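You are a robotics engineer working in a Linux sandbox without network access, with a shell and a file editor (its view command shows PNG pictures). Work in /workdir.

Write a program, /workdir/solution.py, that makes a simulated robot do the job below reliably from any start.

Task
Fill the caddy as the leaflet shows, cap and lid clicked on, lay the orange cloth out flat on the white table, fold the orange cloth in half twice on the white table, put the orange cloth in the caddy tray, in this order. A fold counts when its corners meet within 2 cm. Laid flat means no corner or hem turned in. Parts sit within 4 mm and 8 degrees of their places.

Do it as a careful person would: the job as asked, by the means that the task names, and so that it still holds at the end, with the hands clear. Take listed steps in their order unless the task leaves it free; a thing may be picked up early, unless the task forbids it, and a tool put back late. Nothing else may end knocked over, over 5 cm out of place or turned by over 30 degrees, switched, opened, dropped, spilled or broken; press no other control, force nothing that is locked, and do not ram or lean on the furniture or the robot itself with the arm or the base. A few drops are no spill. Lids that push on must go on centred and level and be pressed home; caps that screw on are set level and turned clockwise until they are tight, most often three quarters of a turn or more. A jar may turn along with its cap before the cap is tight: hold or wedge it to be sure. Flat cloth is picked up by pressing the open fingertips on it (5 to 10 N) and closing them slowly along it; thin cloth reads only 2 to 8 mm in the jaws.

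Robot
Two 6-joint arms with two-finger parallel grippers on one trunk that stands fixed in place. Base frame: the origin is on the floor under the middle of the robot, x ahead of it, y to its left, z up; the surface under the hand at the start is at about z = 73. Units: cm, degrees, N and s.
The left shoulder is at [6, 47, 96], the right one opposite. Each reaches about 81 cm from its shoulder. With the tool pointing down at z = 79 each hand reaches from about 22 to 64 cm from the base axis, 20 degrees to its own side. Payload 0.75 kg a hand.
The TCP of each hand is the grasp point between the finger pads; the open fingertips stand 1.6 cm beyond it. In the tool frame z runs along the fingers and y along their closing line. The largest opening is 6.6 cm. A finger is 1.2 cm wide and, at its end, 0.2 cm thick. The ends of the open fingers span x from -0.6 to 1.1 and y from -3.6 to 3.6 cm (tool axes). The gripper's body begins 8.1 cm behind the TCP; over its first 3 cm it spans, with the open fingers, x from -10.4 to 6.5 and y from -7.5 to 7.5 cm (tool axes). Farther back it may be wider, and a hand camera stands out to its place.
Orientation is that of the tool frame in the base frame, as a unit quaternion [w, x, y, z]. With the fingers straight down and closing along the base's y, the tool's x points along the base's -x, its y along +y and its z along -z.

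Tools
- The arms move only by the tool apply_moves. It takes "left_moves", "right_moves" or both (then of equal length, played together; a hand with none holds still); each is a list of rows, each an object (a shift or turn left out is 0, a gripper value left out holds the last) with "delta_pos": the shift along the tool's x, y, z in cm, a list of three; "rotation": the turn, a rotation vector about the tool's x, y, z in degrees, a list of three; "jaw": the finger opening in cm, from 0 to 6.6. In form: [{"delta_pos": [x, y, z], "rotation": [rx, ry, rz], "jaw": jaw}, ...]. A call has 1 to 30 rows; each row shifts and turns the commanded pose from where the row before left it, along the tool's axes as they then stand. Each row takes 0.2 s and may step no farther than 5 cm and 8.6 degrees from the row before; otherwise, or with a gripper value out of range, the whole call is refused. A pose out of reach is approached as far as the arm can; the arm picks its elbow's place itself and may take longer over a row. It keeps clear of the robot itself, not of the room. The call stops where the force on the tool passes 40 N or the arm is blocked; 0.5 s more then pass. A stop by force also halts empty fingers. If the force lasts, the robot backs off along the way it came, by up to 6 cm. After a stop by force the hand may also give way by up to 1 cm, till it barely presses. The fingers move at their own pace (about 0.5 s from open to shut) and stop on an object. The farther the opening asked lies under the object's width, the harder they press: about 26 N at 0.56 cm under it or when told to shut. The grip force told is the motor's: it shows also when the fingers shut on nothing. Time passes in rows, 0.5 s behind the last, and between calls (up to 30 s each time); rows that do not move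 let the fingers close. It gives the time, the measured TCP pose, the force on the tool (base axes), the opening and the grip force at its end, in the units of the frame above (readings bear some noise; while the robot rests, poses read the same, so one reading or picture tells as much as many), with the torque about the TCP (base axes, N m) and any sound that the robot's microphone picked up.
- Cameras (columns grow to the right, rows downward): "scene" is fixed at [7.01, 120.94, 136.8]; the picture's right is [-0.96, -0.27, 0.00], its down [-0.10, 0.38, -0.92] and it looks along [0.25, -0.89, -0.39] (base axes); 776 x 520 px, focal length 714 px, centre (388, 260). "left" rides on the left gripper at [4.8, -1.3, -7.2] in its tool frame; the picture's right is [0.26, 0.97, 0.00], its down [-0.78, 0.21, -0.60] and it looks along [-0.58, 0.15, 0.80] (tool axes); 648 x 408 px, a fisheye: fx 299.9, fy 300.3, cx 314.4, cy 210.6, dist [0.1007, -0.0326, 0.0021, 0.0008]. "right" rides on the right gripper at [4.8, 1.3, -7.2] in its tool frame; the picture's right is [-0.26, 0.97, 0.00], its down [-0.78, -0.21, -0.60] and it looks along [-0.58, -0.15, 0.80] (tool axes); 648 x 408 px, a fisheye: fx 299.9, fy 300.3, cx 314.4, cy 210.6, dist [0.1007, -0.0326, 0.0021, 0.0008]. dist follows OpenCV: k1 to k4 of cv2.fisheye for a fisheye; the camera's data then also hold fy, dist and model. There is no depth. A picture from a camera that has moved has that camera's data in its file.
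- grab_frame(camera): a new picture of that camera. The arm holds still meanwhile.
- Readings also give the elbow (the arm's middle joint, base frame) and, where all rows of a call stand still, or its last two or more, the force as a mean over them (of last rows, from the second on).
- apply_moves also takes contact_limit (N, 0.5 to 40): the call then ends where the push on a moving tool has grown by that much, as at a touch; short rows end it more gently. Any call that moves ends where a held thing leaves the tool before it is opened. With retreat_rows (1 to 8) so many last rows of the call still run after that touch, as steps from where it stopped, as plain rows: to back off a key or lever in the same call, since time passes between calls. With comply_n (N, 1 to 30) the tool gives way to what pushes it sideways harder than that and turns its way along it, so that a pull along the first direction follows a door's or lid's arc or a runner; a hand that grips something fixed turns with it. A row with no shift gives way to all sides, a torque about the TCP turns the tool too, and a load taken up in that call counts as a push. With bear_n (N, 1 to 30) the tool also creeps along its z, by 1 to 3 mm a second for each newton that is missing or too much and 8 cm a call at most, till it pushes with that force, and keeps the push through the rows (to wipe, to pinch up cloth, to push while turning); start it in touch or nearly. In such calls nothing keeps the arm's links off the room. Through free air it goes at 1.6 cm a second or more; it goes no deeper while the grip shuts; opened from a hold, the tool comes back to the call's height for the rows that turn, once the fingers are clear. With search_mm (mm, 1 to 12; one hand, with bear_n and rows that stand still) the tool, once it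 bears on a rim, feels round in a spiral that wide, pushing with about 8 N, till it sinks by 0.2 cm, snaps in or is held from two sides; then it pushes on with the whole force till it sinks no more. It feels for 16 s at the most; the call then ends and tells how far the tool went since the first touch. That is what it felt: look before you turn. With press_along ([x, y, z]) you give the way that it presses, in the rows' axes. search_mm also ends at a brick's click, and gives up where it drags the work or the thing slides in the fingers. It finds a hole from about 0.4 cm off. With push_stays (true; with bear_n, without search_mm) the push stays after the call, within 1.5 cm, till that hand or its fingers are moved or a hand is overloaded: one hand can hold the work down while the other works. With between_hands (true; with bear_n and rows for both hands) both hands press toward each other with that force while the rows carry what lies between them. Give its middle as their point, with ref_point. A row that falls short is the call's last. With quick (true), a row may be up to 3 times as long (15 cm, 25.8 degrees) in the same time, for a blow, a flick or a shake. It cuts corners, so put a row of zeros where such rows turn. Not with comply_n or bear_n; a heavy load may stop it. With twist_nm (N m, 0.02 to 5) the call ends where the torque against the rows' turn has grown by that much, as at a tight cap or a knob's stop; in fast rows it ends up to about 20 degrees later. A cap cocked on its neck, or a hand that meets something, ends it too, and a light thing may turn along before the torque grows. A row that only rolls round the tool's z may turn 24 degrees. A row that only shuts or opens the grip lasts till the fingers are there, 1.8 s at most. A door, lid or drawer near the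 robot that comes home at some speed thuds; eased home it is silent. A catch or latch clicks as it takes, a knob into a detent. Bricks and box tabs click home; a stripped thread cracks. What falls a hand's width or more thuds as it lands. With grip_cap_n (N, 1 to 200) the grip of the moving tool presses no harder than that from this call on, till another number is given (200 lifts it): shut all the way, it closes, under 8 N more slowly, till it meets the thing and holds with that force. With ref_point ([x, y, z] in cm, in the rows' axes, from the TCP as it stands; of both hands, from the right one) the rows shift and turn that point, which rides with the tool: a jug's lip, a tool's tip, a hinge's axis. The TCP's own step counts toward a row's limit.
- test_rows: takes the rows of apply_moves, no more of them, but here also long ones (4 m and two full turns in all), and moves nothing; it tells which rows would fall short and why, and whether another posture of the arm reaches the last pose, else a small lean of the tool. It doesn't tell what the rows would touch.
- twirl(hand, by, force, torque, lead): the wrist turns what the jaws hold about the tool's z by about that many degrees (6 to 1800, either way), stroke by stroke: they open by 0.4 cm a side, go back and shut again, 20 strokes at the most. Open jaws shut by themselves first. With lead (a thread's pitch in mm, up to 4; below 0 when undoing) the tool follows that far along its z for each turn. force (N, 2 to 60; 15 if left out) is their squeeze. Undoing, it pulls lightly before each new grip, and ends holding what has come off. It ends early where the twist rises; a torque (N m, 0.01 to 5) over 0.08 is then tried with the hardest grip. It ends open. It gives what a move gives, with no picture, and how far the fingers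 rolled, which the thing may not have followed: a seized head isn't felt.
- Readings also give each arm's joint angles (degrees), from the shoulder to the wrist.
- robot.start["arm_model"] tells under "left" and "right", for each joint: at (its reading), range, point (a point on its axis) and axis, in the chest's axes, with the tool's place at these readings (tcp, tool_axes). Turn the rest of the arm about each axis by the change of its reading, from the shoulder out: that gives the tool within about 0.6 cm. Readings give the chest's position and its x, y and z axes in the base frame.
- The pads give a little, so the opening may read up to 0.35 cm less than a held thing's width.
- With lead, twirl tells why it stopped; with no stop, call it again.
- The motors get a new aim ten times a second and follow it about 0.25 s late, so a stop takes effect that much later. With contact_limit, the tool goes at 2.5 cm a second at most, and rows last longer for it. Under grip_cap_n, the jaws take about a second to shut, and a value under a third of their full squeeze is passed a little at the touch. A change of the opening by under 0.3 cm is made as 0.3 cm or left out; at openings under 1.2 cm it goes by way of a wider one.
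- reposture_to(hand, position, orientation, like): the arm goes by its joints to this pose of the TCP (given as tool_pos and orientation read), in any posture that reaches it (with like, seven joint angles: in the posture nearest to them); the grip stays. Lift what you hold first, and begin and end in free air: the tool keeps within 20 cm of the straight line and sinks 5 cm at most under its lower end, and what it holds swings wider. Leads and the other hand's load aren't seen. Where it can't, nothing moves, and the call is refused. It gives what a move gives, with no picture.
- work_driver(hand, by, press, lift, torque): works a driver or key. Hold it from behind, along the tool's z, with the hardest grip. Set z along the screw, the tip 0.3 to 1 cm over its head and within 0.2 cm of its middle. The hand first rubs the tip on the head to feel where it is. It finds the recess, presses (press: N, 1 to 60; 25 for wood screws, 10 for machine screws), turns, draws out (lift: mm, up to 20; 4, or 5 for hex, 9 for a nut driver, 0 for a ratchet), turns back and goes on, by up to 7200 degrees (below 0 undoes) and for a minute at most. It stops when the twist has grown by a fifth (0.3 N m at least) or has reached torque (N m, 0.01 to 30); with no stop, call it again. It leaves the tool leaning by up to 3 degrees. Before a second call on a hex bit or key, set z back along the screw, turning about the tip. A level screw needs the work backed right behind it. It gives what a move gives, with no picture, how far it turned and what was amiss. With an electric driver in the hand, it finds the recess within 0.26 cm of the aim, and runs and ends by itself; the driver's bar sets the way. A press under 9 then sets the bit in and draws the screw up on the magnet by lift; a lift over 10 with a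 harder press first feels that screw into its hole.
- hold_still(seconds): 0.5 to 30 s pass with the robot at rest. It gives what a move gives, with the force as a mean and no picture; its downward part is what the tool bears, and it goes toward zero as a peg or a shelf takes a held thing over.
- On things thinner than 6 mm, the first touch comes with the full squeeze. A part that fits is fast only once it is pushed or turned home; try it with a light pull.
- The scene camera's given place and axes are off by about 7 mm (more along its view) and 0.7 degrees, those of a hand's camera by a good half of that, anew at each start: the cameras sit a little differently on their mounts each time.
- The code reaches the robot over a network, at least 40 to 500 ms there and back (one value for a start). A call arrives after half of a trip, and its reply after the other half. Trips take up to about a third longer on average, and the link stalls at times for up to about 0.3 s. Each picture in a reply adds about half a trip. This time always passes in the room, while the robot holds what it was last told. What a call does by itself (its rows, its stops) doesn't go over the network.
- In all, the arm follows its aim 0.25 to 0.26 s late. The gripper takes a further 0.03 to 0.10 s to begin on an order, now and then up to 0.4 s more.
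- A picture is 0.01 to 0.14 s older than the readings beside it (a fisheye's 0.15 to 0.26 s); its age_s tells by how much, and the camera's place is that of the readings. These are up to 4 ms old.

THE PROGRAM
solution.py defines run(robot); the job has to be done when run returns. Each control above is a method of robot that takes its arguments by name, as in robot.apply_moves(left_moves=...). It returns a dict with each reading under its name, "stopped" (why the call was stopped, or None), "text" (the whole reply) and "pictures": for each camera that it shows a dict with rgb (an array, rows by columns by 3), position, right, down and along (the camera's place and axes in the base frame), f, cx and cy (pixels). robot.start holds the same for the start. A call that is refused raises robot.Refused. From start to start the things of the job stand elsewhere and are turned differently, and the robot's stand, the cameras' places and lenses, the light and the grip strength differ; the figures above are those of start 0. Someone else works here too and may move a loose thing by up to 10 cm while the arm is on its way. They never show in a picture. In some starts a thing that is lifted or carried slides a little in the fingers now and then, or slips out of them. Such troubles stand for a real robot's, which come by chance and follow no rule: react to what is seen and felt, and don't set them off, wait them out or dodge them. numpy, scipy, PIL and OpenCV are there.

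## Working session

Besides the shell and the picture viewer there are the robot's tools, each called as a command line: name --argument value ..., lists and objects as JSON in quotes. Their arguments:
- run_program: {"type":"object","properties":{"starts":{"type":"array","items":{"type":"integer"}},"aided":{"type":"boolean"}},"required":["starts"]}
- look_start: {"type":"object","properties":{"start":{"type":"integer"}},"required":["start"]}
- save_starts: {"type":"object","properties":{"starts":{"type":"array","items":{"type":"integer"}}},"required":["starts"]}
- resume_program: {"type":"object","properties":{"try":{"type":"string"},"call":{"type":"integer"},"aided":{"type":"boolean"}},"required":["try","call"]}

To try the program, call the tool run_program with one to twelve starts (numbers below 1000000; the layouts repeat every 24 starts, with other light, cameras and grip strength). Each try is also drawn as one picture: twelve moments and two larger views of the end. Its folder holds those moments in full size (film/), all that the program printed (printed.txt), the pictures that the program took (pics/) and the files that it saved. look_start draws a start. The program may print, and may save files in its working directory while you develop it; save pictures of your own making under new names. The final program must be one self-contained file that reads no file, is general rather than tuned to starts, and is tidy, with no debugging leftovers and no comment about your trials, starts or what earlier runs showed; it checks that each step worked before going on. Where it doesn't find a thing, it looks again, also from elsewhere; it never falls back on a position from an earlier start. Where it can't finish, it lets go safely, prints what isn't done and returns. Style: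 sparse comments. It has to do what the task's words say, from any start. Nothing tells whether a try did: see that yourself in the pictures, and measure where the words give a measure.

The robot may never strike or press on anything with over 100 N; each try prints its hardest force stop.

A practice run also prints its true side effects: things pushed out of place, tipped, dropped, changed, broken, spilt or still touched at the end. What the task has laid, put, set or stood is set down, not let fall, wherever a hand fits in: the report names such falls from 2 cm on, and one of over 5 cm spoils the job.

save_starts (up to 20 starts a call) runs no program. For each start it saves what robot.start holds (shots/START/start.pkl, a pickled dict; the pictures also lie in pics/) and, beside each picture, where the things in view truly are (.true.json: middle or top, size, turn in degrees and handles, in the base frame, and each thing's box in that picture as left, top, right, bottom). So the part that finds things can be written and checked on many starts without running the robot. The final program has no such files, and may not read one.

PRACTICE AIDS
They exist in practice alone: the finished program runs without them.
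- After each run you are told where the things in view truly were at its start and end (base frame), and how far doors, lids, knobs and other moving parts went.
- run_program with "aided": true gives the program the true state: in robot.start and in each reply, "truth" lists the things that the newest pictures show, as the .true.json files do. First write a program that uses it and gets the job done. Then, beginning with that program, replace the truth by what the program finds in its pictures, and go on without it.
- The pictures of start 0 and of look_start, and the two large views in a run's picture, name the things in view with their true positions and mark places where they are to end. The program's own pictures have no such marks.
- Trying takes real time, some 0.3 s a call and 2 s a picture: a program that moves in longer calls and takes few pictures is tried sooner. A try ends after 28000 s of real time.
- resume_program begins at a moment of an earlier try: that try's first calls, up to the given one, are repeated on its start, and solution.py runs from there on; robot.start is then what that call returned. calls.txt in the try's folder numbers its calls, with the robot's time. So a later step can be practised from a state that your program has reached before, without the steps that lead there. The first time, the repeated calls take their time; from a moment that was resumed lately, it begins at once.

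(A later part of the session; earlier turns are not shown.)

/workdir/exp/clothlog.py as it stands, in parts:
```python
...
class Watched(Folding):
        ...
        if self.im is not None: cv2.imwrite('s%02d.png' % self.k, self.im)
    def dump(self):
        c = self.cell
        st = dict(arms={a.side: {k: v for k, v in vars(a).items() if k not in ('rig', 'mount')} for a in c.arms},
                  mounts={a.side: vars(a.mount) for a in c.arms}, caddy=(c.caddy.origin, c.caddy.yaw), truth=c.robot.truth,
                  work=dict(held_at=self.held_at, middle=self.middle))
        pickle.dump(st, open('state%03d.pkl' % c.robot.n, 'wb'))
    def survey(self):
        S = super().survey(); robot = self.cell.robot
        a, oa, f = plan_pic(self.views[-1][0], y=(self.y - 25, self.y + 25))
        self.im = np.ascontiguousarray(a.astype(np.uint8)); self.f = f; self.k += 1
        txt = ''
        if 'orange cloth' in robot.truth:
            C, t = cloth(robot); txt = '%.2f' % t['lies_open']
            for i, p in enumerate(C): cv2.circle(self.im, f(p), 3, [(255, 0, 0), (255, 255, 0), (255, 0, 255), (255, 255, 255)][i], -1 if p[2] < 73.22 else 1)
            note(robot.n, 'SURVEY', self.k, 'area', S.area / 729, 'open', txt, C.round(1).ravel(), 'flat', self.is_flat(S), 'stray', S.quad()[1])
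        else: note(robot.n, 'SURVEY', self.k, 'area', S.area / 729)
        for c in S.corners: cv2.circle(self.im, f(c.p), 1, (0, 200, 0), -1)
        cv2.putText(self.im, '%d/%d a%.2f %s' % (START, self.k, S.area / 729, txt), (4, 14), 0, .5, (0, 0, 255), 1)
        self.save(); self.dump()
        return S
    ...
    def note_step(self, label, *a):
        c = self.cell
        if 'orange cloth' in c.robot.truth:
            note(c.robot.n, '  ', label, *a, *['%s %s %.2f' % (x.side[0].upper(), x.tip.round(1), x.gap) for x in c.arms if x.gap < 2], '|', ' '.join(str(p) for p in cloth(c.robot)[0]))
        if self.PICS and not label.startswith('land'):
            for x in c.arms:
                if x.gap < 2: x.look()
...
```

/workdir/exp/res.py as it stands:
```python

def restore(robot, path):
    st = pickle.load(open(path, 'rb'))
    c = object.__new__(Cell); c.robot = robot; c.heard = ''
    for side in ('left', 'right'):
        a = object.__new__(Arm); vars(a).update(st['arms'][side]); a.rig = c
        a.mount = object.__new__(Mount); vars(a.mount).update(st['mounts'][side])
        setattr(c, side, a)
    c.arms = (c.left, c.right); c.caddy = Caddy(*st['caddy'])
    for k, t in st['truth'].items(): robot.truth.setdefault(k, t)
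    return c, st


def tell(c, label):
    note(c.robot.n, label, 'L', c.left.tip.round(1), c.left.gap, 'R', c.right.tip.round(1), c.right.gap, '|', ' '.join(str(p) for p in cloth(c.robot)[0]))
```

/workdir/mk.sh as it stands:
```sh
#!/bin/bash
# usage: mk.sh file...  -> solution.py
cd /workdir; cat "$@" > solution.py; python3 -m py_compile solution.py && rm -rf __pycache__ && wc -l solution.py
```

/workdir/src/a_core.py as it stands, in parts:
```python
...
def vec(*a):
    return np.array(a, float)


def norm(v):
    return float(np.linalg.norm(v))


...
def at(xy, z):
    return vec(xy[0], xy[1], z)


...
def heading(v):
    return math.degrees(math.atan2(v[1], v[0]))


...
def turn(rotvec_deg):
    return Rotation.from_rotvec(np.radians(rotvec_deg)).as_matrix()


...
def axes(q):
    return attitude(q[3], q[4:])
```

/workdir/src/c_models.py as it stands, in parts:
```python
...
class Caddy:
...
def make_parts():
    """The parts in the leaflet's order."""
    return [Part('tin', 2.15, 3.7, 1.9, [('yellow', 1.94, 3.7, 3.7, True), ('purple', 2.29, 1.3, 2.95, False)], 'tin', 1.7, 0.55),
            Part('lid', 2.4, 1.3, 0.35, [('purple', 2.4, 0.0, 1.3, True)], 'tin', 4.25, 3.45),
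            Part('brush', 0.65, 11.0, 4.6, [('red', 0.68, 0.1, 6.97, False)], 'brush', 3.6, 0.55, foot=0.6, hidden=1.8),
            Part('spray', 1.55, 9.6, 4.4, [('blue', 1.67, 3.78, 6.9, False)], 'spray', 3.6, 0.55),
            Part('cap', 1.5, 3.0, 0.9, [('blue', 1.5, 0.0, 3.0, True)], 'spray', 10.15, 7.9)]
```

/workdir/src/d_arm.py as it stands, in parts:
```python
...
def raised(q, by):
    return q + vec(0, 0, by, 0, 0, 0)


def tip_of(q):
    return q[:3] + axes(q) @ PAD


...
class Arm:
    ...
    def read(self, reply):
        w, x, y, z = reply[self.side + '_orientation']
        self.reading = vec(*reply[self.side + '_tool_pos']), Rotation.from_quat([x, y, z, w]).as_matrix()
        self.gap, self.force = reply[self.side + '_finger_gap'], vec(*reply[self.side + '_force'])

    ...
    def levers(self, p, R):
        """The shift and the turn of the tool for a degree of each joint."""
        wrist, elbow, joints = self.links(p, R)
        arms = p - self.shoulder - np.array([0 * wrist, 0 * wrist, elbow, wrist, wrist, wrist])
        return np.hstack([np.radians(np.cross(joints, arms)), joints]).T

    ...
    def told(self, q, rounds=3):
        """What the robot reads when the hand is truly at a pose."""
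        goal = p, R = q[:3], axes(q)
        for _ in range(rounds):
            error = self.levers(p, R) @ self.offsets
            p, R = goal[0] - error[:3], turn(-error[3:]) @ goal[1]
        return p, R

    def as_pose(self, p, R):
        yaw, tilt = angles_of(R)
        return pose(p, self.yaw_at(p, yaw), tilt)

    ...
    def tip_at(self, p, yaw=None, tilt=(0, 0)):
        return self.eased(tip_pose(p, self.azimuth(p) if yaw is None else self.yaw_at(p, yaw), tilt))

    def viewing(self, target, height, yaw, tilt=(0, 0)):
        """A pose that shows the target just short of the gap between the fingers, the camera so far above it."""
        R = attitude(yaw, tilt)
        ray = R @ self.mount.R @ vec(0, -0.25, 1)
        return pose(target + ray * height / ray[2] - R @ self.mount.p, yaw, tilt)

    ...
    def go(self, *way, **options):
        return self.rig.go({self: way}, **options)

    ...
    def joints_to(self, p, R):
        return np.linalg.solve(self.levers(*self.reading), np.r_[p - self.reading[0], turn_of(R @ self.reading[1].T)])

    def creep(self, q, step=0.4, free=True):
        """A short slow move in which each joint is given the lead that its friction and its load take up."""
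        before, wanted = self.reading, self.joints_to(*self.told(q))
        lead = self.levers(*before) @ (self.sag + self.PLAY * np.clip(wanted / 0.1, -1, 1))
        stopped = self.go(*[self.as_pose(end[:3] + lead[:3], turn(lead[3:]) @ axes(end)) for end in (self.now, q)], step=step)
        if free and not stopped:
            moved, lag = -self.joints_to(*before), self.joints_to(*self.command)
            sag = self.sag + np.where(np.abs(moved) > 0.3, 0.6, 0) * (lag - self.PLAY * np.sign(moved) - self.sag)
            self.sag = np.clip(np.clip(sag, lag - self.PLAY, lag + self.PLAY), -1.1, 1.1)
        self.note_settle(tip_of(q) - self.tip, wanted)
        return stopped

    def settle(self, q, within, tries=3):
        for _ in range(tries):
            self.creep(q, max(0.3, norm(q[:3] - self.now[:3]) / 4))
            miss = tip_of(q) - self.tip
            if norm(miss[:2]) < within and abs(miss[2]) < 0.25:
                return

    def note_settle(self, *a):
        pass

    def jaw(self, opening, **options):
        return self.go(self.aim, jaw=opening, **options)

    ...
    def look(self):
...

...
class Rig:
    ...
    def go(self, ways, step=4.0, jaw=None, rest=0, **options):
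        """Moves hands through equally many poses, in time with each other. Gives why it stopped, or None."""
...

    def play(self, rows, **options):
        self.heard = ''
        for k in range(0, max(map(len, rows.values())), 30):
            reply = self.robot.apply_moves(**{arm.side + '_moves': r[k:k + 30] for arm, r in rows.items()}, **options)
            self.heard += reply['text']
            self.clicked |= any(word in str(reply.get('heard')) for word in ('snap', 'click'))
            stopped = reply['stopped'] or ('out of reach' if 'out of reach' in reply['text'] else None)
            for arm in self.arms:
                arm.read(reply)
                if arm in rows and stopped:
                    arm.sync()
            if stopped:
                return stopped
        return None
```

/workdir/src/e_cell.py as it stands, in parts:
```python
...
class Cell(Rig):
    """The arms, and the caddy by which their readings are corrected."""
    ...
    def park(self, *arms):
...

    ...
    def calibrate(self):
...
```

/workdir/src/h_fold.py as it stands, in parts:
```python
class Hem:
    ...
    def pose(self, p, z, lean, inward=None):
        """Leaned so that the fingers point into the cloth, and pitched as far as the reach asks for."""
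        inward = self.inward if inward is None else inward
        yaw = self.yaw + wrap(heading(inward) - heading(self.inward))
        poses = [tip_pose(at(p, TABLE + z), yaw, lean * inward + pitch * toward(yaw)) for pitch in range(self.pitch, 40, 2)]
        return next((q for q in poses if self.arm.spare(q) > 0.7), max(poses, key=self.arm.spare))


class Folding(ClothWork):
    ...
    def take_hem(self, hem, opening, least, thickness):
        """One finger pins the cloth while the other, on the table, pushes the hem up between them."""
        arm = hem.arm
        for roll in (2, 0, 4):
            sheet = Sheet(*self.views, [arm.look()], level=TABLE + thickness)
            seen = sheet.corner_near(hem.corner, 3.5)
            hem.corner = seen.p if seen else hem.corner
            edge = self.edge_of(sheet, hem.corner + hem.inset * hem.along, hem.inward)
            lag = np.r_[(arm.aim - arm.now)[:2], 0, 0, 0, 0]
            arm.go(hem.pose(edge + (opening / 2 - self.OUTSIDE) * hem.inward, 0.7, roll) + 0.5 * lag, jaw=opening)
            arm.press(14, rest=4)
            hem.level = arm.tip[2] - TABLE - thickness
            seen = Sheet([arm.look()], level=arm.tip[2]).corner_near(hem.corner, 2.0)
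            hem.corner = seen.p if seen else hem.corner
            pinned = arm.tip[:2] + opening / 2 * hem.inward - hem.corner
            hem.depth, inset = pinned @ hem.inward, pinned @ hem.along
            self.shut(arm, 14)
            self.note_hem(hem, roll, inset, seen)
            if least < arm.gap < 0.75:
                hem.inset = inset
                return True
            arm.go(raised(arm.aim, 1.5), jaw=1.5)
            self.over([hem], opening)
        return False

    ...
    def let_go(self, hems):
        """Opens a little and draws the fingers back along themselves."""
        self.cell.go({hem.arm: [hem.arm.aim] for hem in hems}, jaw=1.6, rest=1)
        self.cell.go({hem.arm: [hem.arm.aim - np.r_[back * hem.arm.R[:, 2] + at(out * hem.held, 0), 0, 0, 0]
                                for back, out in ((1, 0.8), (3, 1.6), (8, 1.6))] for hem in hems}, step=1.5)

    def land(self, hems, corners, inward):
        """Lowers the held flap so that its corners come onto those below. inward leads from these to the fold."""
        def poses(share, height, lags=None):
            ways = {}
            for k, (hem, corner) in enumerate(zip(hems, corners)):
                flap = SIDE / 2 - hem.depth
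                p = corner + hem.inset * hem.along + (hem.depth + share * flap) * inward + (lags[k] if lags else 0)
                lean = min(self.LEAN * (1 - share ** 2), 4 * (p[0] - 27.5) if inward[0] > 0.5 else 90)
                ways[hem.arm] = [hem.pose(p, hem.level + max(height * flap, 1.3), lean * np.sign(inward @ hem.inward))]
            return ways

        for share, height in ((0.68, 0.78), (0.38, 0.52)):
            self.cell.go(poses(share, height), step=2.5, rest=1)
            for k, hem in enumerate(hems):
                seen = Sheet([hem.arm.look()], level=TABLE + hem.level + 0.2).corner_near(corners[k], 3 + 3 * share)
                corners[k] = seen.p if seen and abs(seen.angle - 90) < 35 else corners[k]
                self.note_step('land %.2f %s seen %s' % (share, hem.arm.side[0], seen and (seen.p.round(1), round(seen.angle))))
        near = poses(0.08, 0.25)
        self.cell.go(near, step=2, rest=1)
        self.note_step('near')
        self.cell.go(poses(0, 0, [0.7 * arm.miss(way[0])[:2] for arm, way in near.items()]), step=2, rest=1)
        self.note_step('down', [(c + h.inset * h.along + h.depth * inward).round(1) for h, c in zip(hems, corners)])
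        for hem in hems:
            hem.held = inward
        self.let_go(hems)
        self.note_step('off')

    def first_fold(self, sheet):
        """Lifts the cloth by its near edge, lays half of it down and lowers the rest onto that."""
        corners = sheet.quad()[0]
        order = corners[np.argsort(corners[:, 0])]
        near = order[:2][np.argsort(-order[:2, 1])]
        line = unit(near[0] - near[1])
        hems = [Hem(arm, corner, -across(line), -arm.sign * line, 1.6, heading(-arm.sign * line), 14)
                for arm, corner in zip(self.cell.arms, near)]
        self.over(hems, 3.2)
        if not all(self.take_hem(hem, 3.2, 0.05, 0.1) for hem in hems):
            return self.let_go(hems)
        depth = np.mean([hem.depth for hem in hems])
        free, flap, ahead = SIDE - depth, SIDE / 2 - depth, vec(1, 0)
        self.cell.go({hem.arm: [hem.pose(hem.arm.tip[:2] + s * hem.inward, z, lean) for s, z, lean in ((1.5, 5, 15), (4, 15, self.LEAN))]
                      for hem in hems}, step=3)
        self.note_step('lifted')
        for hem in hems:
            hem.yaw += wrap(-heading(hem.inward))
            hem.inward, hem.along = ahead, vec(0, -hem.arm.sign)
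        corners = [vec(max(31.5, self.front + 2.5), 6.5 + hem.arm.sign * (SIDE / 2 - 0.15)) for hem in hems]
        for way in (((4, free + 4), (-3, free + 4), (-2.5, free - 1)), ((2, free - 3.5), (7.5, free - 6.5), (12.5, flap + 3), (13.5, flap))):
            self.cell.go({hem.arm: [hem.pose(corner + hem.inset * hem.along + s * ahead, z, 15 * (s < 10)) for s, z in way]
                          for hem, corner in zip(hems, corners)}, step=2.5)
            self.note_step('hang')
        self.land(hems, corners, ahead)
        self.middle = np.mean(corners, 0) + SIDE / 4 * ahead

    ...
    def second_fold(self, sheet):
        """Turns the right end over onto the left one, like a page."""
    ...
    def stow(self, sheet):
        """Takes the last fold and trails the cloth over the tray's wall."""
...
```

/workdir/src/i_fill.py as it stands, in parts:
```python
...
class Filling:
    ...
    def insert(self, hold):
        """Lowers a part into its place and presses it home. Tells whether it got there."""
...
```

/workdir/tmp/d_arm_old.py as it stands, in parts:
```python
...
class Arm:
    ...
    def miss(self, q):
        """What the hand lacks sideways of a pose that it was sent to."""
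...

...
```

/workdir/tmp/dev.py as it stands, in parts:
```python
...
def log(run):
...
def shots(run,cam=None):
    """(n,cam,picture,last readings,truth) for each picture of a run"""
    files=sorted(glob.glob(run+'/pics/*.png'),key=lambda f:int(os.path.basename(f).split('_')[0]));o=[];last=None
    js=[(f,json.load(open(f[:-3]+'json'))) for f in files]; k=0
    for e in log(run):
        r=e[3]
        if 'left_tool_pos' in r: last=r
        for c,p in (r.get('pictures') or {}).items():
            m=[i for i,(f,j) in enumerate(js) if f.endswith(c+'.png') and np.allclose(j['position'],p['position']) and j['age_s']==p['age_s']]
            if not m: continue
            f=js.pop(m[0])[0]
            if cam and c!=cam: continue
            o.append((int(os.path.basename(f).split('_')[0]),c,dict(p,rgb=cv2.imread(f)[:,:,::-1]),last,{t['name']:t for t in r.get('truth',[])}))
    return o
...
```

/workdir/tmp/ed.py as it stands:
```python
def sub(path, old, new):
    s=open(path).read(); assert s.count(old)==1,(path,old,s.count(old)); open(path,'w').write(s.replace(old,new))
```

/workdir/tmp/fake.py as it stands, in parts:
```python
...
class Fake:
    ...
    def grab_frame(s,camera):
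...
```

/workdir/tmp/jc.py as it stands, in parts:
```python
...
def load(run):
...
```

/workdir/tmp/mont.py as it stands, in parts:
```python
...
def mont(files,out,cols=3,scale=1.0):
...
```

View /workdir/tmp/m.png

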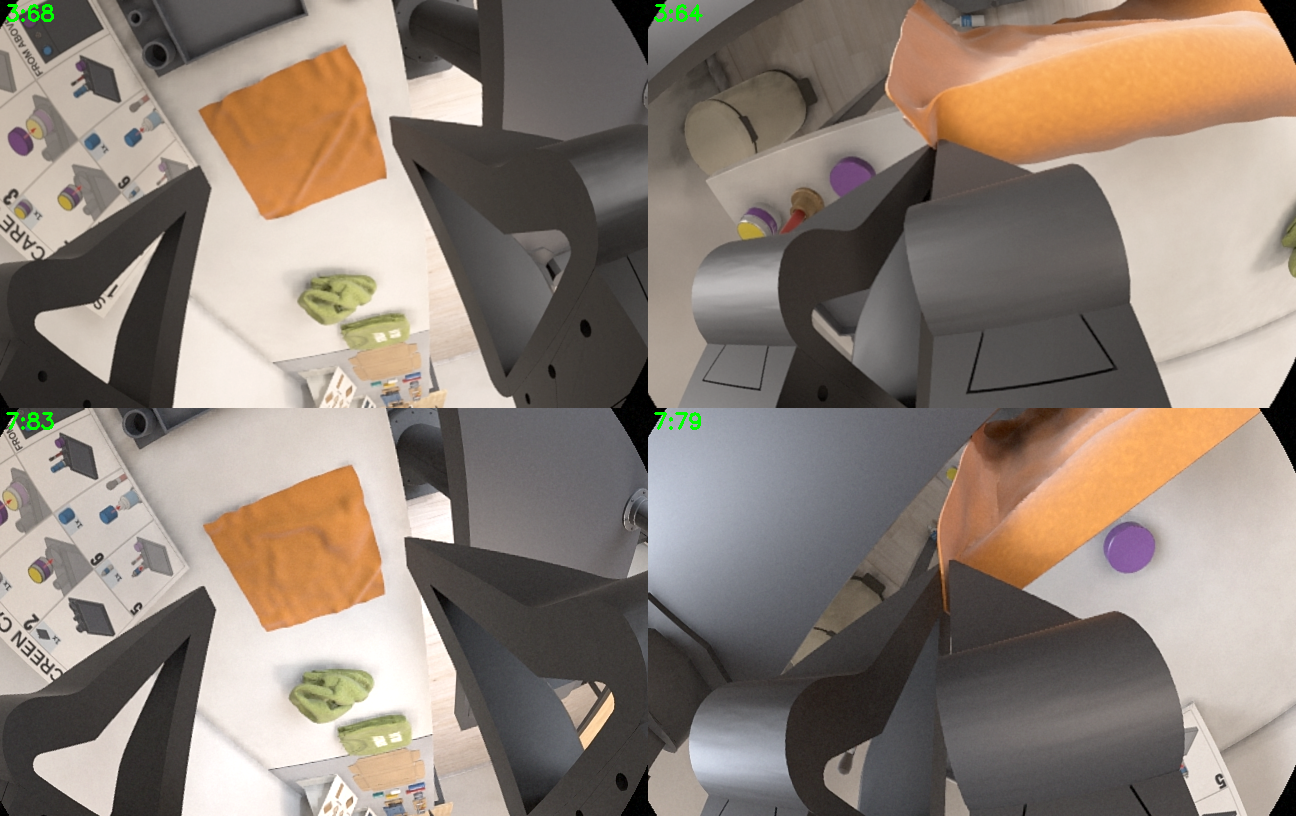

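```bash
cd /workdir && python3 - <<'E'
import sys; sys.path.insert(0,'/workdir/tmp')
from ed import sub
f='/workdir/src/d_arm.py'
s=open(f).read()
a=s.index('    def creep(self, q'); b=s.index('    def settle(self')
s=s[:a]+'''    def led(self, q):
        """The way to a near pose, each joint given the lead that its friction and its load take up."""
        wanted = self.joints_to(*self.told(q))
        lead = self.levers(*self.reading) @ (self.sag + self.PLAY * np.clip(wanted / 0.1, -1, 1))
        return [self.as_pose(end[:3] + lead[:3], turn(lead[3:]) @ axes(end)) for end in (self.now, q)]

    def learn_sag(self, before):
        moved, lag = -self.joints_to(*before), self.joints_to(*self.command)
        sag = self.sag + np.where(np.abs(moved) > 0.3, 0.6, 0) * (lag - self.PLAY * np.sign(moved) - self.sag)
        self.sag = np.clip(np.clip(sag, lag - self.PLAY, lag + self.PLAY), -1.1, 1.1)

    def creep(self, q, step=0.4, free=True):
        return self.rig.creep({self: q}, step, free)

'''+s[b:]
s=s.replace('''    def play(self, rows''','''    def creep(self, goals, step, free=True):
        """A short, slow and exact move. free: nothing is touched on the way."""
        before = {arm: arm.reading for arm in goals}
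        stopped = self.go({arm: arm.led(q) for arm, q in goals.items()}, step=step)
        for arm, q in goals.items():
            if free and not stopped:
                arm.learn_sag(before[arm])
            arm.note_settle(tip_of(q) - arm.tip)
        return stopped

    def play(self, rows''')
open(f,'w').write(s)
E
cat > exp/common.py <<'E'

import pickle, time, os


class Logged:
    def __init__(self, robot):
        self._r = robot; self.start = robot.start; self.Refused = robot.Refused
        self._f = open('log.pkl', 'wb'); self.n = 0; self.t0 = time.time(); self.last = robot.start; self.truth = {}
        self._dump('start', {}, robot.start)
    def _dump(self, name, kw, r):
        r = dict(r)
        for t in r.get('truth') or []: self.truth[t['name']] = t
        if r.get('pictures'):
            r['pictures'] = {c: dict(p, rgb=None) for c, p in r['pictures'].items()}
        pickle.dump((self.n, name, kw, r, time.time() - self.t0), self._f); self._f.flush()
    def __getattr__(self, name):
        fn = getattr(self._r, name)
        def call(**kw):
            r = fn(**kw); self.n += 1; self.last = r
            self._dump(name, kw, r)
            if r.get('stopped') or 'out of reach' in r['text']: note(self.n, 'STOP', (r.get('stopped') or '')[:90] or [l for l in r['text'].split(chr(10)) if 'out of reach' in l][0][:120])
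            return r
        return call

np.set_printoptions(precision=2, suppress=True, linewidth=170)
START = int(os.getcwd().split('start')[-1]) if 'start' in os.getcwd() else -1
_notes = open('notes.txt', 'w')
def note(*a):
    print(*[round(float(x), 2) if isinstance(x, (float, np.floating)) else x for x in a], file=_notes, flush=True)


def cloth(robot):
    t = robot.truth['orange cloth']
    return np.array(t['own_corners']), t


def spread_of(robot):
    C = cloth(robot)[0]; return np.array(sorted(norm(C[i] - C[j]) for i in range(4) for j in range(i))).round(1)


def dump_state(c, **more):
    st = dict(arms={a.side: {k: v for k, v in vars(a).items() if k not in ('rig', 'mount')} for a in c.arms},
              mounts={a.side: vars(a.mount) for a in c.arms}, caddy=vars(c.caddy), truth=c.robot.truth, n=c.robot.n,
              parts=[(p.base, p.placed, p.foot, p.hidden) for p in c.parts],
              cell={k: v for k, v in vars(c).items() if k not in ('robot', 'left', 'right', 'arms', 'caddy', 'parts', 'views')}, **more)
    pickle.dump(st, open('state%03d.pkl' % c.robot.n, 'wb'))


def restore(robot, path):
    st = pickle.load(open(path, 'rb'))
    c = object.__new__(Cell); c.robot = robot; vars(c).update(st['cell']); c.views = []
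    for side in ('left', 'right'):
        a = object.__new__(Arm); vars(a).update(st['arms'][side]); a.rig = c
        a.mount = object.__new__(Mount); vars(a.mount).update(st['mounts'][side])
        setattr(c, side, a)
    c.arms = (c.left, c.right); c.caddy = Caddy(); vars(c.caddy).update(st['caddy']); c.parts = make_parts()
    for p, s in zip(c.parts, st['parts']): p.base, p.placed, p.foot, p.hidden = s
    for k, t in st['truth'].items(): robot.truth.setdefault(k, t)
    robot.n = st['n']
    return c, st


def rough_room(c):
    o = c.caddy.origin.copy(); front = o[0] - 20.8
    c.fixtures = np.array([(front + 38 + 0.49 * h + 1, y, 73 + h, 1) for y in np.arange(o[1] - 10, o[1] + 44, 2) for h in np.arange(0, 27, 2)] + [(front + 25.4, o[1] + 74, 73, 11)])
    c.room = (front, front + 37.5, o[1] + 9.5, o[1] + 62)
Cell.free_table = lambda self: self.room


def clear_parts(c):
    o = c.caddy.origin; last = None
    for n in ['screen spray', 'putty tin', 'spray cap', 'putty lid']:
        t = c.robot.truth.get(n)
        if t is None or t['centre'][1] < o[1] + 7: continue
        p = vec(*t['centre']); z = 77 if n == 'screen spray' else 73.2
        arm = c.right if p[1] < 0 else c.left
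        if last not in (None, arm): c.park(last)
        last = arm
        q = arm.tip_at(at(p, z)); arm.go(raised(q, 14), raised(q, 3), q, jaw=6.6, step=4.8); arm.jaw(0, rest=1)
        g = arm.tip_at(vec(o[0] - 24.5, p[1], z + 14), None)
        arm.go(raised(q, 12), g, step=4.8); arm.jaw(6.6)
E
rm exp/res.py
python3 - <<'E'
import sys; sys.path.insert(0,'/workdir/tmp')
from ed import sub
f='/workdir/exp/clothlog.py'
s=open(f).read(); a=s.index('    def dump(self)'); b=s.index('    def survey')
s=s[:a]+"    def dump(self):\n        dump_state(self.cell, work=dict(held_at=self.held_at, middle=self.middle))\n"+s[b:]
open(f,'w').write(s)
f='/workdir/src/h_fold.py'
sub(f,"for pitch in range(self.pitch, 40, 2)]","\n                 for pitch in sorted(range(-4, 40, 2), key=lambda pitch: abs(pitch - self.pitch))]")
sub(f,"back * hem.arm.R[:, 2]","back * axes(hem.arm.aim)[:, 2]")
sub(f,"heading(-arm.sign * line), 14)","heading(-arm.sign * line), 4)")
sub(f,'''            lag = np.r_[(arm.aim - arm.now)[:2], 0, 0, 0, 0]
            arm.go(hem.pose(edge + (opening / 2 - self.OUTSIDE) * hem.inward, 0.7, roll) + 0.5 * lag, jaw=opening)
''','''            q = hem.pose(edge + (opening / 2 - self.OUTSIDE) * hem.inward, 0.9, roll)
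            arm.go(raised(q, 1.5), jaw=opening)
            arm.creep(q, 0.6)
''')
sub(f,'''        def poses(share, height, lags=None):
            ways = {}
            for k, (hem, corner) in enumerate(zip(hems, corners)):
                flap = SIDE / 2 - hem.depth
                p = corner + hem.inset * hem.along + (hem.depth + share * flap) * inward + (lags[k] if lags else 0)
                lean = min(self.LEAN * (1 - share ** 2), 4 * (p[0] - 27.5) if inward[0] > 0.5 else 90)
                ways[hem.arm] = [hem.pose(p, hem.level + max(height * flap, 1.3), lean * np.sign(inward @ hem.inward))]
            return ways

        for share, height in ((0.68, 0.78), (0.38, 0.52)):
            self.cell.go(poses(share, height), step=2.5, rest=1)
''','''        def poses(share, height):
            goals = {}
            for hem, corner in zip(hems, corners):
                flap = SIDE / 2 - hem.depth
                p = corner + hem.inset * hem.along + (hem.depth + share * flap) * inward
                lean = min(self.LEAN * (1 - share ** 2), 4 * (p[0] - 27.5) if inward[0] > 0.5 else 90)
                goals[hem.arm] = hem.pose(p, hem.level + max(height * flap, 1.3), lean * np.sign(inward @ hem.inward))
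            return goals

        for share, height in ((0.68, 0.78), (0.38, 0.52)):
            self.cell.go({arm: [q] for arm, q in poses(share, height).items()}, step=2.5, rest=1)
''')
sub(f,'''        near = poses(0.08, 0.25)
        self.cell.go(near, step=2, rest=1)
        self.note_step('near')
        self.cell.go(poses(0, 0, [0.7 * arm.miss(way[0])[:2] for arm, way in near.items()]), step=2, rest=1)
''','''        self.cell.creep(poses(0.08, 0.25), 1.2)
        self.note_step('near')
        self.cell.creep(poses(0, 0), 0.6)
''')
sub(f,'''        corners = [vec(max(31.5, self.front + 2.5), 6.5 + hem.arm.sign * (SIDE / 2 - 0.15)) for hem in hems]
        for way in (((4, free + 4), (-3, free + 4), (-2.5, free - 1)), ((2, free - 3.5), (7.5, free - 6.5), (12.5, flap + 3), (13.5, flap))):
''','''        x = max(31.5, self.front + 4.5)
        corners = [vec(x, 7 + 0.6 * (x - 31.5) + hem.arm.sign * (SIDE / 2 - 0.15)) for hem in hems]
        for way in (((4, free + 4), (-1, free + 4)), ((-1, free + 0.5), (0.5, free - 1.5)), ((3.5, free - 3.5), (8, free - 6.5)), ((12.5, flap + 3), (13.5, flap))):
''')
E
cat > exp/f8.py <<'E'


def run(robot):
    robot = Logged(robot)
    try:
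        r = robot.hold_still(seconds=0.5)
        st = pickle.load(open('/workdir/shots/%d/start.pkl' % START, 'rb'))
        robot.start = dict(st, **{k: v for k, v in r.items() if k != 'pictures'})
        robot.start['pictures'] = {s: robot.grab_frame(camera=s)['pictures'][s] for s in ('left', 'right')}
        c = Cell(robot); c.park(*c.arms)
        c.calibrate(); rough_room(c)
        note('caddy', c.caddy.origin, c.fit_note[0])
        w = Watched(c); w.PICS = True; w.middle = vec(47, 0)
        w.first_fold(w.survey()); note('SPREAD', spread_of(robot))
        w.second_fold(w.survey()); note('SPREAD', spread_of(robot))
        w.stow(w.survey()); note('SPREAD', spread_of(robot))
        c.right.go(c.right.viewing(c.caddy.origin, 30, 0)); c.right.look(); note('tray', c.caddy.origin)
    except Exception:
        import traceback; note(traceback.format_exc())
E
./mk.sh src/[a-i]_*.py exp/common.py exp/clothlog.py exp/f8.py
```

```text
1983 solution.py
```

resume_program --try "010_start3" --call 67 --aided true

```text
start 3: the program ran to its end; ended at 354 s after 134 calls; force stops 0; side effects: care spray on the floor; care cap on the floor; picture: runs/031_start3/film.png
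truly, at the start (base frame, cm): screen spray middle [38.6, -0.6, 77.8], turned -166.0 degrees; dust brush middle [35.6, -30.5, 79.1], turned -90.0 degrees; putty tin middle [36.0, -37.6, 74.8], turned -133.0 degrees; spray cap middle [44.0, -13.2, 74.5], turned -169.0 degrees; putty lid middle [34.1, -23.5, 73.6], turned 7.0 degrees; orange cloth middle [55.2, -5.3, 75.1], its own corners [[46.6, -1.1, 73.1], [49.5, -5.8, 73.1], [62.3, -12.0, 73.1], [53.9, 0.9, 73.1]], 22% lying open; white table top [61.8, 23.0, 73.0], turned -90.0 degrees; caddy tray top [50.3, -30.0, 73.6], turned -90.0 degrees; brush stand middle [35.6, -30.5, 74.2], turned -90.0 degrees; cleaning caddy middle [53.2, -30.0, 74.8], turned -90.0 degrees
truly, at the end (base frame, cm): screen spray middle [24.8, -8.8, 1.6], turned 169.0 degrees; dust brush middle [35.6, -30.5, 79.1], turned -90.0 degrees; putty tin middle [36.0, -37.6, 74.8], turned -133.0 degrees; spray cap middle [31.6, -11.4, 1.5], turned 101.0 degrees; putty lid middle [34.1, -23.5, 73.6], turned 7.0 degrees; orange cloth middle [37.4, 11.6, 73.4], its own corners [[30.9, 19.3, 73.2], [31.0, 18.8, 73.3], [34.7, 19.2, 74.6], [32.9, 17.3, 74.0]], 29% lying open; white table top [61.8, 23.0, 73.0], turned -90.0 degrees; caddy tray top [50.3, -30.0, 73.6], turned -90.0 degrees; brush stand middle [35.6, -30.5, 74.2], turned -90.0 degrees; cleaning caddy middle [53.2, -30.0, 74.8], turned -90.0 degrees; green t-shirt middle [55.2, 44.1, 76.5], its own corners (two of the hem, then the upper outer ends) [[57.6, 38.1, 73.1], [52.9, 43.2, 73.1], [56.2, 54.9, 73.1], [59.1, 46.6, 73.1]], the middle of its top edge [57.4, 45.7, 80.7], 17% lying open; leaflet middle [77.7, -20.1, 86.3], turned -89.0 degrees; folded green t-shirt middle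 [48.3, 76.2, 76.1], turned -89.0 degrees; folded green t-shirt middle [49.1, 76.7, 74.0], turned -91.0 degrees
```

resume_program --try "010_start7" --call 82 --aided true

```text
start 7: the program ran to its end; ended at 425 s after 125 calls; force stops 0; side effects: care spray on the floor; care tin on the floor; care lid on the floor; picture: runs/032_start7/film.png
truly, at the start (base frame, cm): screen spray middle [38.8, -2.5, 77.8], turned 122.0 degrees; dust brush middle [30.2, -44.2, 79.1], turned -100.0 degrees; putty tin middle [34.1, -26.0, 74.8], turned -35.0 degrees; spray cap middle [29.4, -38.5, 74.5], turned 106.0 degrees; putty lid middle [31.4, -15.3, 73.6], turned 161.0 degrees; orange cloth middle [52.0, -16.9, 74.4], its own corners [[41.6, -10.9, 73.6], [46.9, -16.3, 73.1], [56.1, -26.4, 73.1], [56.2, -12.1, 75.6]], 31% lying open; white table top [56.8, 13.0, 73.0], turned -90.0 degrees; caddy tray top [45.3, -40.0, 73.6], turned -90.0 degrees; brush stand middle [30.2, -44.2, 74.2], turned -100.0 degrees; cleaning caddy middle [48.2, -40.0, 74.8], turned -90.0 degrees; green t-shirt middle [50.2, 34.1, 76.5], its own corners (two of the hem, then the upper outer ends) [[52.6, 28.1, 73.1], [47.9, 33.2, 73.1], [51.2, 44.9, 73.1], [54.1, 36.6, 73.1]], the middle of its top edge [52.4, 35.7, 80.7], 17% lying open
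truly, at the end (base frame, cm): dust brush middle [30.2, -44.2, 79.1], turned -100.0 degrees; spray cap middle [29.4, -38.5, 74.5], turned 106.0 degrees; putty lid middle [2.3, -102.3, 0.6], turned 55.0 degrees; orange cloth middle [44.0, -37.5, 74.5], its own corners [[39.4, -31.2, 74.5], [44.0, -39.5, 75.4], [38.1, -30.8, 75.3], [38.7, -33.1, 74.4]], 23% lying open; white table top [56.8, 13.0, 73.0], turned -90.0 degrees; caddy tray top [45.3, -40.1, 73.6], turned -90.0 degrees; brush stand middle [30.2, -44.2, 74.2], turned -100.0 degrees; cleaning caddy middle [48.2, -40.1, 74.8], turned -90.0 degrees; green t-shirt middle [50.2, 34.1, 76.5], its own corners (two of the hem, then the upper outer ends) [[52.6, 28.1, 73.1], [47.9, 33.2, 73.1], [51.2, 44.9, 73.1], [54.1, 36.6, 73.1]], the middle of its top edge [52.4, 35.7, 80.7], 17% lying open; folded green t-shirt middle [44.1, 66.7, 74.0], turned -91.0 degrees; leaflet middle [73.7, -29.6, 86.3], turned -89.0 degrees
```

```bash
cd /workdir; ls -d runs/03*; for r in runs/031* runs/032*; do echo $r; cut -c1-230 $r/notes.txt; done
```

```text
runs/030_start10
runs/030_start13
runs/030_start17
runs/030_start21
runs/030_start3
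runs/030_start36
runs/030_start4
runs/030_start6
runs/030_start8
runs/030_start9
runs/031_start3
runs/032_start7
runs/031_start3
caddy [ 50.63 -30.24  73.  ] 0.91
15 SURVEY 1 area 0.98 open 0.94 [ 61.8  13.8  73.1  62.5 -13.   73.1  37.  -14.8  73.7  35.6  11.7  73.7] flat True stray 0.67
22  HEM l roll 2 tilt [ 4. -6.] corner [35.3 11. ] True depth 2.64 inset 1.86 level -0.19 GAP 0.19
29  HEM r roll 2 tilt [3. 5.] corner [ 36.8 -14.4] True depth 2.3 inset 1.67 level 0.38 GAP 0.17
31    lifted L [41.7  8.9 86.4] 0.19 R [ 41.8 -12.3  86.6] 0.15 | [58.2 14.  73.1] [ 59.6 -12.2  73.1] [ 41.2 -14.1  87.2] [40.9 11.1 88.5]
34    hang L [ 33.7  19.9 100.9] 0.19 R [ 32.9  -2.7 100.4] 0.15 | [35.5 24.4 75.8] [33.3 -1.8 73.8] [ 32.4  -4.3 101. ] [ 33.5  22.  102.7]
37    hang L [34.9 19.6 96. ] 0.19 R [34.3 -2.7 96.3] 0.15 | [36.8 24.2 73.1] [32.1 -1.7 73.1] [33.8 -4.3 96.9] [34.7 21.9 97.9]
40    hang L [42.1 19.8 90.7] 0.19 R [41.7 -2.8 90.9] 0.15 | [35.7 24.5 74.5] [29.5 -1.7 73.1] [41.2 -4.4 91.5] [41.8 21.9 92.7]
43    hang L [47.8 19.8 83.8] 0.19 R [47.4 -2.6 83.9] 0.15 | [35.6 24.8 74.2] [30.  -1.7 73.1] [47.3 -4.3 84.6] [48.3 21.7 86.1]
47    land 0.68 l seen (array([34.2, 22.4]), 101) L [44.7 19.7 80.3] 0.19 R [44.1 -2.8 80.8] 0.15 | [34.9 25.  74.1] [30.  -1.7 73.1] [43.6 -4.5 81.5] [44.5 21.8 82.5]
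48    land 0.68 r seen None L [44.7 19.7 80.3] 0.19 R [44.1 -2.8 80.8] 0.15 | [34.9 25.  74.1] [30.  -1.7 73.1] [43.6 -4.5 81.5] [44.5 21.8 82.6]
50    land 0.38 l seen (array([34.6, 23. ]), 100) L [41.5 19.7 77.7] 0.19 R [40.6 -2.6 78.3] 0.15 | [34.9 25.  74. ] [30.  -1.7 73.1] [39.9 -4.4 79. ] [40.7 22.  79.8]
51    land 0.38 r seen None L [41.5 19.7 77.7] 0.19 R [40.6 -2.6 78.3] 0.15 | [34.9 25.  74. ] [30.  -1.7 73.1] [39.9 -4.4 79. ] [40.7 22.  79.9]
52    near L [38.5 19.8 74.9] 0.19 R [37.2 -2.3 75.6] 0.15 | [33.7 25.  73.9] [29.9 -1.7 73.1] [36.4 -4.2 76.2] [37.5 22.2 77. ]
55    down [array([37.2, 21.2]), array([36.6, -3. ])] L [37.7 20.1 74.5] 0.19 R [36.4 -2.1 75.1] 0.15 | [33.3 24.9 73.9] [29.9 -1.8 73.1] [35.7 -4.3 75.7] [36.6 22.6 76.7]
58 STOP right hand out of reach, approached as far as the arm can: row 1 (row 1: the arm can't take that pose from this posture;
59    off L [32.8 21.7 81.2] 1.58 R [32.  -4.5 80.6] 1.55 | [32.7 24.5 74.3] [29.7 -2.3 73.1] [33.8 -3.8 73.7] [35.2 23.2 74.8]
SPREAD [ 2.9  4.4 26.1 27.  27.1 28.3]
63 SURVEY 2 area 0.56 open 0.55 [32.7 24.5 74.3 29.7 -2.3 73.1 33.8 -3.8 73.7 35.2 23.2 74.8] flat False stray 1.18
71  HEM l roll 2 tilt [-0.  1.] corner [30.8 -3.5] True depth 3.41 inset 4.49 level -0.17 GAP 0.0
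80  HEM l roll 0 tilt [ 1. -2.] corner [30.  -1.8] False depth 0.09 inset 5.94 level -0.12 GAP 0.2
82    page L [35.7 -1.9 78.1] 0.20 | [31.6 21.4 74.3] [32.8 -2.2 80.3] [34.9 -1.5 78.5] [33.9 19.7 74.7]
84    page L [36.6  2.6 84. ] 0.20 | [31.9 21.9 74.3] [33.5  3.2 86.4] [35.7  3.  84.3] [34.1 20.1 74.7]
86    page L [37.   7.1 86.2] 0.20 | [31.9 21.9 74.4] [33.9  8.7 88.2] [36.1  7.6 86.4] [34.1 20.1 74.7]
90    land 0.68 l seen (array([31.5, 21.9]), 84) L [36.6 13.7 82. ] 0.20 | [31.9 21.9 74.3] [33.3 15.9 83.3] [35.5 14.3 82.3] [34.1 20.1 74.7]
92    land 0.38 l seen (array([31.2, 21.6]), 78) L [36.9 16.3 79.2] 0.20 | [31.9 22.  74.3] [33.7 18.9 80.2] [35.9 17.1 79.5] [34.1 20.1 74.7]
93    near L [37.1 19.7 76.2] 0.20 | [32.2 22.9 74.4] [34.2 22.5 76.1] [36.1 20.5 76.5] [34.4 21.  74.8]
95    down [array([37.1, 21. ])] L [37.1 20.8 74.1] 0.20 | [32.3 23.4 73.1] [34.4 23.3 73.7] [36.1 21.6 74.5] [34.2 21.6 73.3]
98    off L [37.3 26.  80.4] 1.60 | [32.3 23.4 73.1] [32.9 23.4 73.3] [36.1 23.5 74.5] [34.3 21.5 74. ]
SPREAD [0.6 2.5 2.7 2.9 3.4 4.1]
101 SURVEY 3 area 0.29 open 0.29 [32.3 23.4 73.1 32.9 23.4 73.3 36.1 23.5 74.5 34.3 21.5 74. ] flat False stray 1.51
109  HEM r roll 2 tilt [36.  4.] corner [29.6 11. ] False depth 0.75 inset 7.51 level 1.0 GAP 0.0
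118  HEM r roll 0 tilt [35. -0.] corner [29.6 10.7] False depth -1.34 inset 7.49 level 0.81 GAP 0.14
127  HEM r roll 4 tilt [33.  3.] corner [29.6 10.7] False depth -0.89 inset 7.4 level 0.87 GAP 0.0
SPREAD [0.5 2.5 2.7 2.9 3.9 4.1]
tray [ 50.63 -30.24  73.  ]
runs/032_start7
caddy [ 46.35 -40.    73.  ] 0.97
18 SURVEY 1 area 0.97 open 0.94 [ 57.2  11.4  73.1  56.9 -15.3  74.   31.1 -15.7  73.5  31.1  10.8  73.1] flat True stray 1.05
25  HEM l roll 2 tilt [ 3. -6.] corner [31.5 10.8] True depth 2.58 inset 1.93 level -0.01 GAP 0.19
32  HEM r roll 2 tilt [3. 5.] corner [ 31.9 -15.5] True depth 2.57 inset 1.76 level -0.07 GAP 0.2
34    lifted L [37.   8.4 86.4] 0.17 R [ 37.2 -13.6  86.8] 0.20 | [53.2 10.  73.1] [ 52.2 -16.5  73.8] [ 35.9 -15.   88. ] [35.3 10.3 88.2]
37    hang L [ 30.3  17.8 100.8] 0.17 R [ 30.2  -4.3 100.7] 0.20 | [30.4 19.8 75.9] [30.5 -5.3 76.4] [ 28.9  -5.8 102. ] [ 29.   19.8 102.8]
40    hang L [31.6 17.8 95.9] 0.17 R [31.4 -4.3 96.3] 0.20 | [29.3 19.9 73.1] [29.6 -4.8 74.7] [30.1 -5.8 97.6] [30.3 19.8 97.8]
43    hang L [39.1 17.8 90.6] 0.17 R [38.8 -4.4 90.8] 0.20 | [32.2 20.1 73.1] [30.3 -2.2 74.1] [37.5 -5.9 92.1] [37.9 19.8 92.6]
46    hang L [44.6 17.7 83.8] 0.17 R [44.4 -4.5 84. ] 0.20 | [32.2 20.2 73.1] [31.1 -2.1 73.4] [43.3 -5.9 85.2] [44.  19.6 86. ]
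50    land 0.68 l seen (array([29.8, 20.4]), 91) L [41.7 17.6 80.7] 0.17 R [41.3 -4.6 80.5] 0.20 | [32.2 20.2 73.1] [31.1 -2.2 73.4] [40.1 -5.9 81.8] [40.5 19.6 82.7]
51    land 0.68 r seen (array([32.1, -5.8]), 138) L [41.7 17.6 80.7] 0.17 R [41.3 -4.6 80.5] 0.20 | [32.2 20.2 73.1] [31.1 -2.2 73.4] [40.1 -5.9 81.8] [40.5 19.6 82.8]
53    land 0.38 l seen (array([29.9, 20.5]), 90) L [37.  17.6 78.1] 0.17 R [38.1 -4.6 77.8] 0.20 | [32.2 20.2 73.1] [31.1 -2.2 73.4] [36.7 -5.9 79. ] [35.5 19.7 79.9]
54    land 0.38 r seen (array([32.5, -5.9]), 135) L [37.  17.6 78.1] 0.17 R [38.1 -4.6 77.8] 0.20 | [32.2 20.2 73.1] [31.1 -2.2 73.4] [36.7 -5.9 79. ] [35.5 19.7 80. ]
55    near L [33.7 18.1 74.7] 0.17 R [34.9 -4.1 75.9] 0.20 | [32.  20.4 73.1] [31.1 -2.1 73.5] [33.1 -5.4 77. ] [32.1 20.2 76.5]
58    down [array([32.5, 18.6]), array([34.1, -4.6])] L [32.7 18.3 74.3] 0.17 R [34.  -4.2 74.8] 0.20 | [31.6 20.6 73.1] [31.  -2.1 73.5] [32.2 -5.5 75.8] [31.2 20.4 76.1]
62    off L [28.8 19.5 81.6] 1.56 R [29.3 -5.7 80.5] 1.60 | [31.5 20.6 73.1] [30.9 -2.1 73.5] [31.  -6.6 75.2] [30.  19.6 73.7]
SPREAD [ 1.9  4.8 21.7 22.7 26.3 27.3]
67 SURVEY 2 area 0.46 open 0.47 [31.5 20.6 73.1 30.9 -2.1 73.5 31.  -6.6 75.2 30.  19.6 73.7] flat False stray 2.37
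75 STOP stopped in row 7 (left hand): the held thing left the tool; the commanded pose is now the 
76 STOP left hand out of reach, approached as far as the arm can: row 3 (row 3: joint 2 at its end (1 is at the shoulder); short
77  HEM l roll 2 tilt [18. -2.] corner [32.8 -6.3] True depth 2.4 inset 4.81 level 1.33 GAP 0.2
79    page L [37.6 -4.1 76.6] 0.20 | [32.7 19.7 73.1] [30.8 -2.3 73.8] [31.2 -4.1 79.8] [31.1 18.7 73.7]
81    page L [37.9 -0.5 81.2] 0.20 | [32.7 19.7 73.1] [33.3 -1.7 73.5] [33.3  2.4 84.5] [31.1 18.6 73.7]
83    page L [38.   3.2 83.7] 0.20 | [32.7 19.7 73.1] [35.3  1.8 75. ] [33.9  6.5 86.7] [31.1 18.6 73.7]
87    land 0.68 l seen (array([30.5, 19.8]), 88) L [35.1 10.  81.8] 0.20 | [32.7 19.7 73.1] [33.8  4.2 74.7] [33.  13.9 82.3] [31.1 18.7 73.7]
89    land 0.38 l seen (array([30.4, 19.9]), 88) L [34.6 13.8 79. ] 0.20 | [32.7 19.7 73.1] [33.6  5.7 74.7] [33.2 17.4 78.7] [31.1 18.7 73.7]
90    near L [34.4 17.6 77.3] 0.20 | [32.7 19.8 73.1] [32.7  8.4 74.7] [32.  21.1 76.7] [31.1 18.8 73.6]
92    down [array([35.2, 17.5])] L [34.7 18.  75.2] 0.20 | [32.7 19.8 73.1] [32.7  8.7 74.5] [32.6 21.4 74.4] [31.1 18.8 73.6]
95    off L [35.2 22.8 82.1] 1.60 | [32.7 19.8 73.1] [32.7  8.6 74.5] [32.8 21.3 73.6] [31.1 18.8 73.3]
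SPREAD [ 1.6  1.9  3.  10.4 11.3 12.7]
98 SURVEY 3 area 0.22 open 0.24 [32.7 19.8 73.1 32.7  8.6 74.5 32.8 21.3 73.6 31.1 18.8 73.3] flat False stray 1.64
106 STOP stopped in row 6 (right hand): the held thing left the tool; the commanded pose is now the
107  HEM r roll 2 tilt [32.  3.] corner [29.1  6.3] True depth 5.05 inset 6.41 level -0.08 GAP 0.29
109    stow up R [36.4  7.1 75.2] 0.24 | [32.8 18.9 73.1] [33.6  7.6 76.6] [32.9 20.2 73.1] [31.1 17.8 73.4]
111    stow R [ 46.  -25.7  80.1] 0.24 | [ 39.4 -18.2  73.1] [ 43.7 -23.9  79.3] [ 37.4 -17.8  73.2] [ 38.3 -20.   73.3]
113    stow R [ 46.  -34.6  79.9] 0.24 | [ 40.1 -25.3  73.1] [ 44.1 -32.9  79.1] [ 38.2 -24.6  73.3] [ 38.7 -27.   73.6]
115    stow R [ 46.3 -39.6  79.7] 0.24 | [ 39.9 -30.   75.6] [ 44.3 -37.6  78.6] [ 38.3 -30.   76.3] [ 38.9 -32.2  75.3]
117    stow R [ 46.2 -39.5  76.7] 0.24 | [ 39.4 -31.1  74.5] [ 44.  -37.6  76.1] [ 38.1 -30.9  75.3] [ 38.7 -33.1  74.4]
119    stow R [ 45.9 -41.   74.2] 0.24 | [ 39.4 -31.1  74.5] [ 43.9 -38.8  76.2] [ 38.1 -30.8  75.3] [ 38.7 -33.   74.4]
122    off R [ 44.3 -46.5  80. ] 1.63 | [ 39.4 -31.2  74.5] [ 44.  -39.5  75.4] [ 38.1 -30.8  75.3] [ 38.7 -33.1  74.4]
SPREAD [ 1.6  2.   2.5  8.4  9.5 10.5]
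tray [ 46.35 -40.    73.  ]
```

```bash
cd /workdir && ls runs/031_start3/pics | grep png | wc -l; grep -c grab runs/031_start3/calls.txt; cat > tmp/mr.py <<'E'
import sys; sys.path.insert(0,'/workdir/tmp')
from dev import *
# usage: mr.py cols scale crop|- run:n,lo-hi  (pictures by logged call number)
cols,sc,crop=int(sys.argv[1]),float(sys.argv[2]),sys.argv[3]; ims=[]
for a in sys.argv[4:]:
    run,ns=a.split(':'); d='runs/'+run
    G=[e for e in log(d) if e[1]=='grab_frame']
    files=sorted([f for f in glob.glob(d+'/pics/*.png') if not os.path.basename(f).startswith('000')],key=lambda f:int(os.path.basename(f).split('_')[0]))
    files=files[len(files)-len(G):]; calls=[e[0] for e in G]
    for n in ns.split(','):
        if '-' in n: lo,hi=map(int,n.split('-')); ks=[k for k,c in enumerate(calls) if lo<=c<=hi]
        else: ks=[int(np.argmin([abs(c-int(n)) for c in calls]))]
        for k in ks:
            im=cv2.imread(files[k])
            if 'scene' in files[k]: im=cv2.resize(im[100:406,150:636],(648,408))
            if crop!='-':
                x0,y0,x1,y1=map(int,crop.split(',')); im=im[y0:y1,x0:x1]
            im=np.ascontiguousarray(np.clip((im/255.)**0.85*262,0,255).astype(np.uint8)); cv2.putText(im,run.split('start')[-1]+':'+str(calls[k])+files[k].split('_')[-1][0],(5,20),0,.7,(0,160,0),2); ims.append(im)
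mont(ims,'tmp/m.png',cols,sc)
E
python3 tmp/mr.py 4 0.72 - 031_start3:21,23,28,30,35,36,41,42,47,48,56,57,63,70,79,81,87,96,101,108
```

```text
60
75
```

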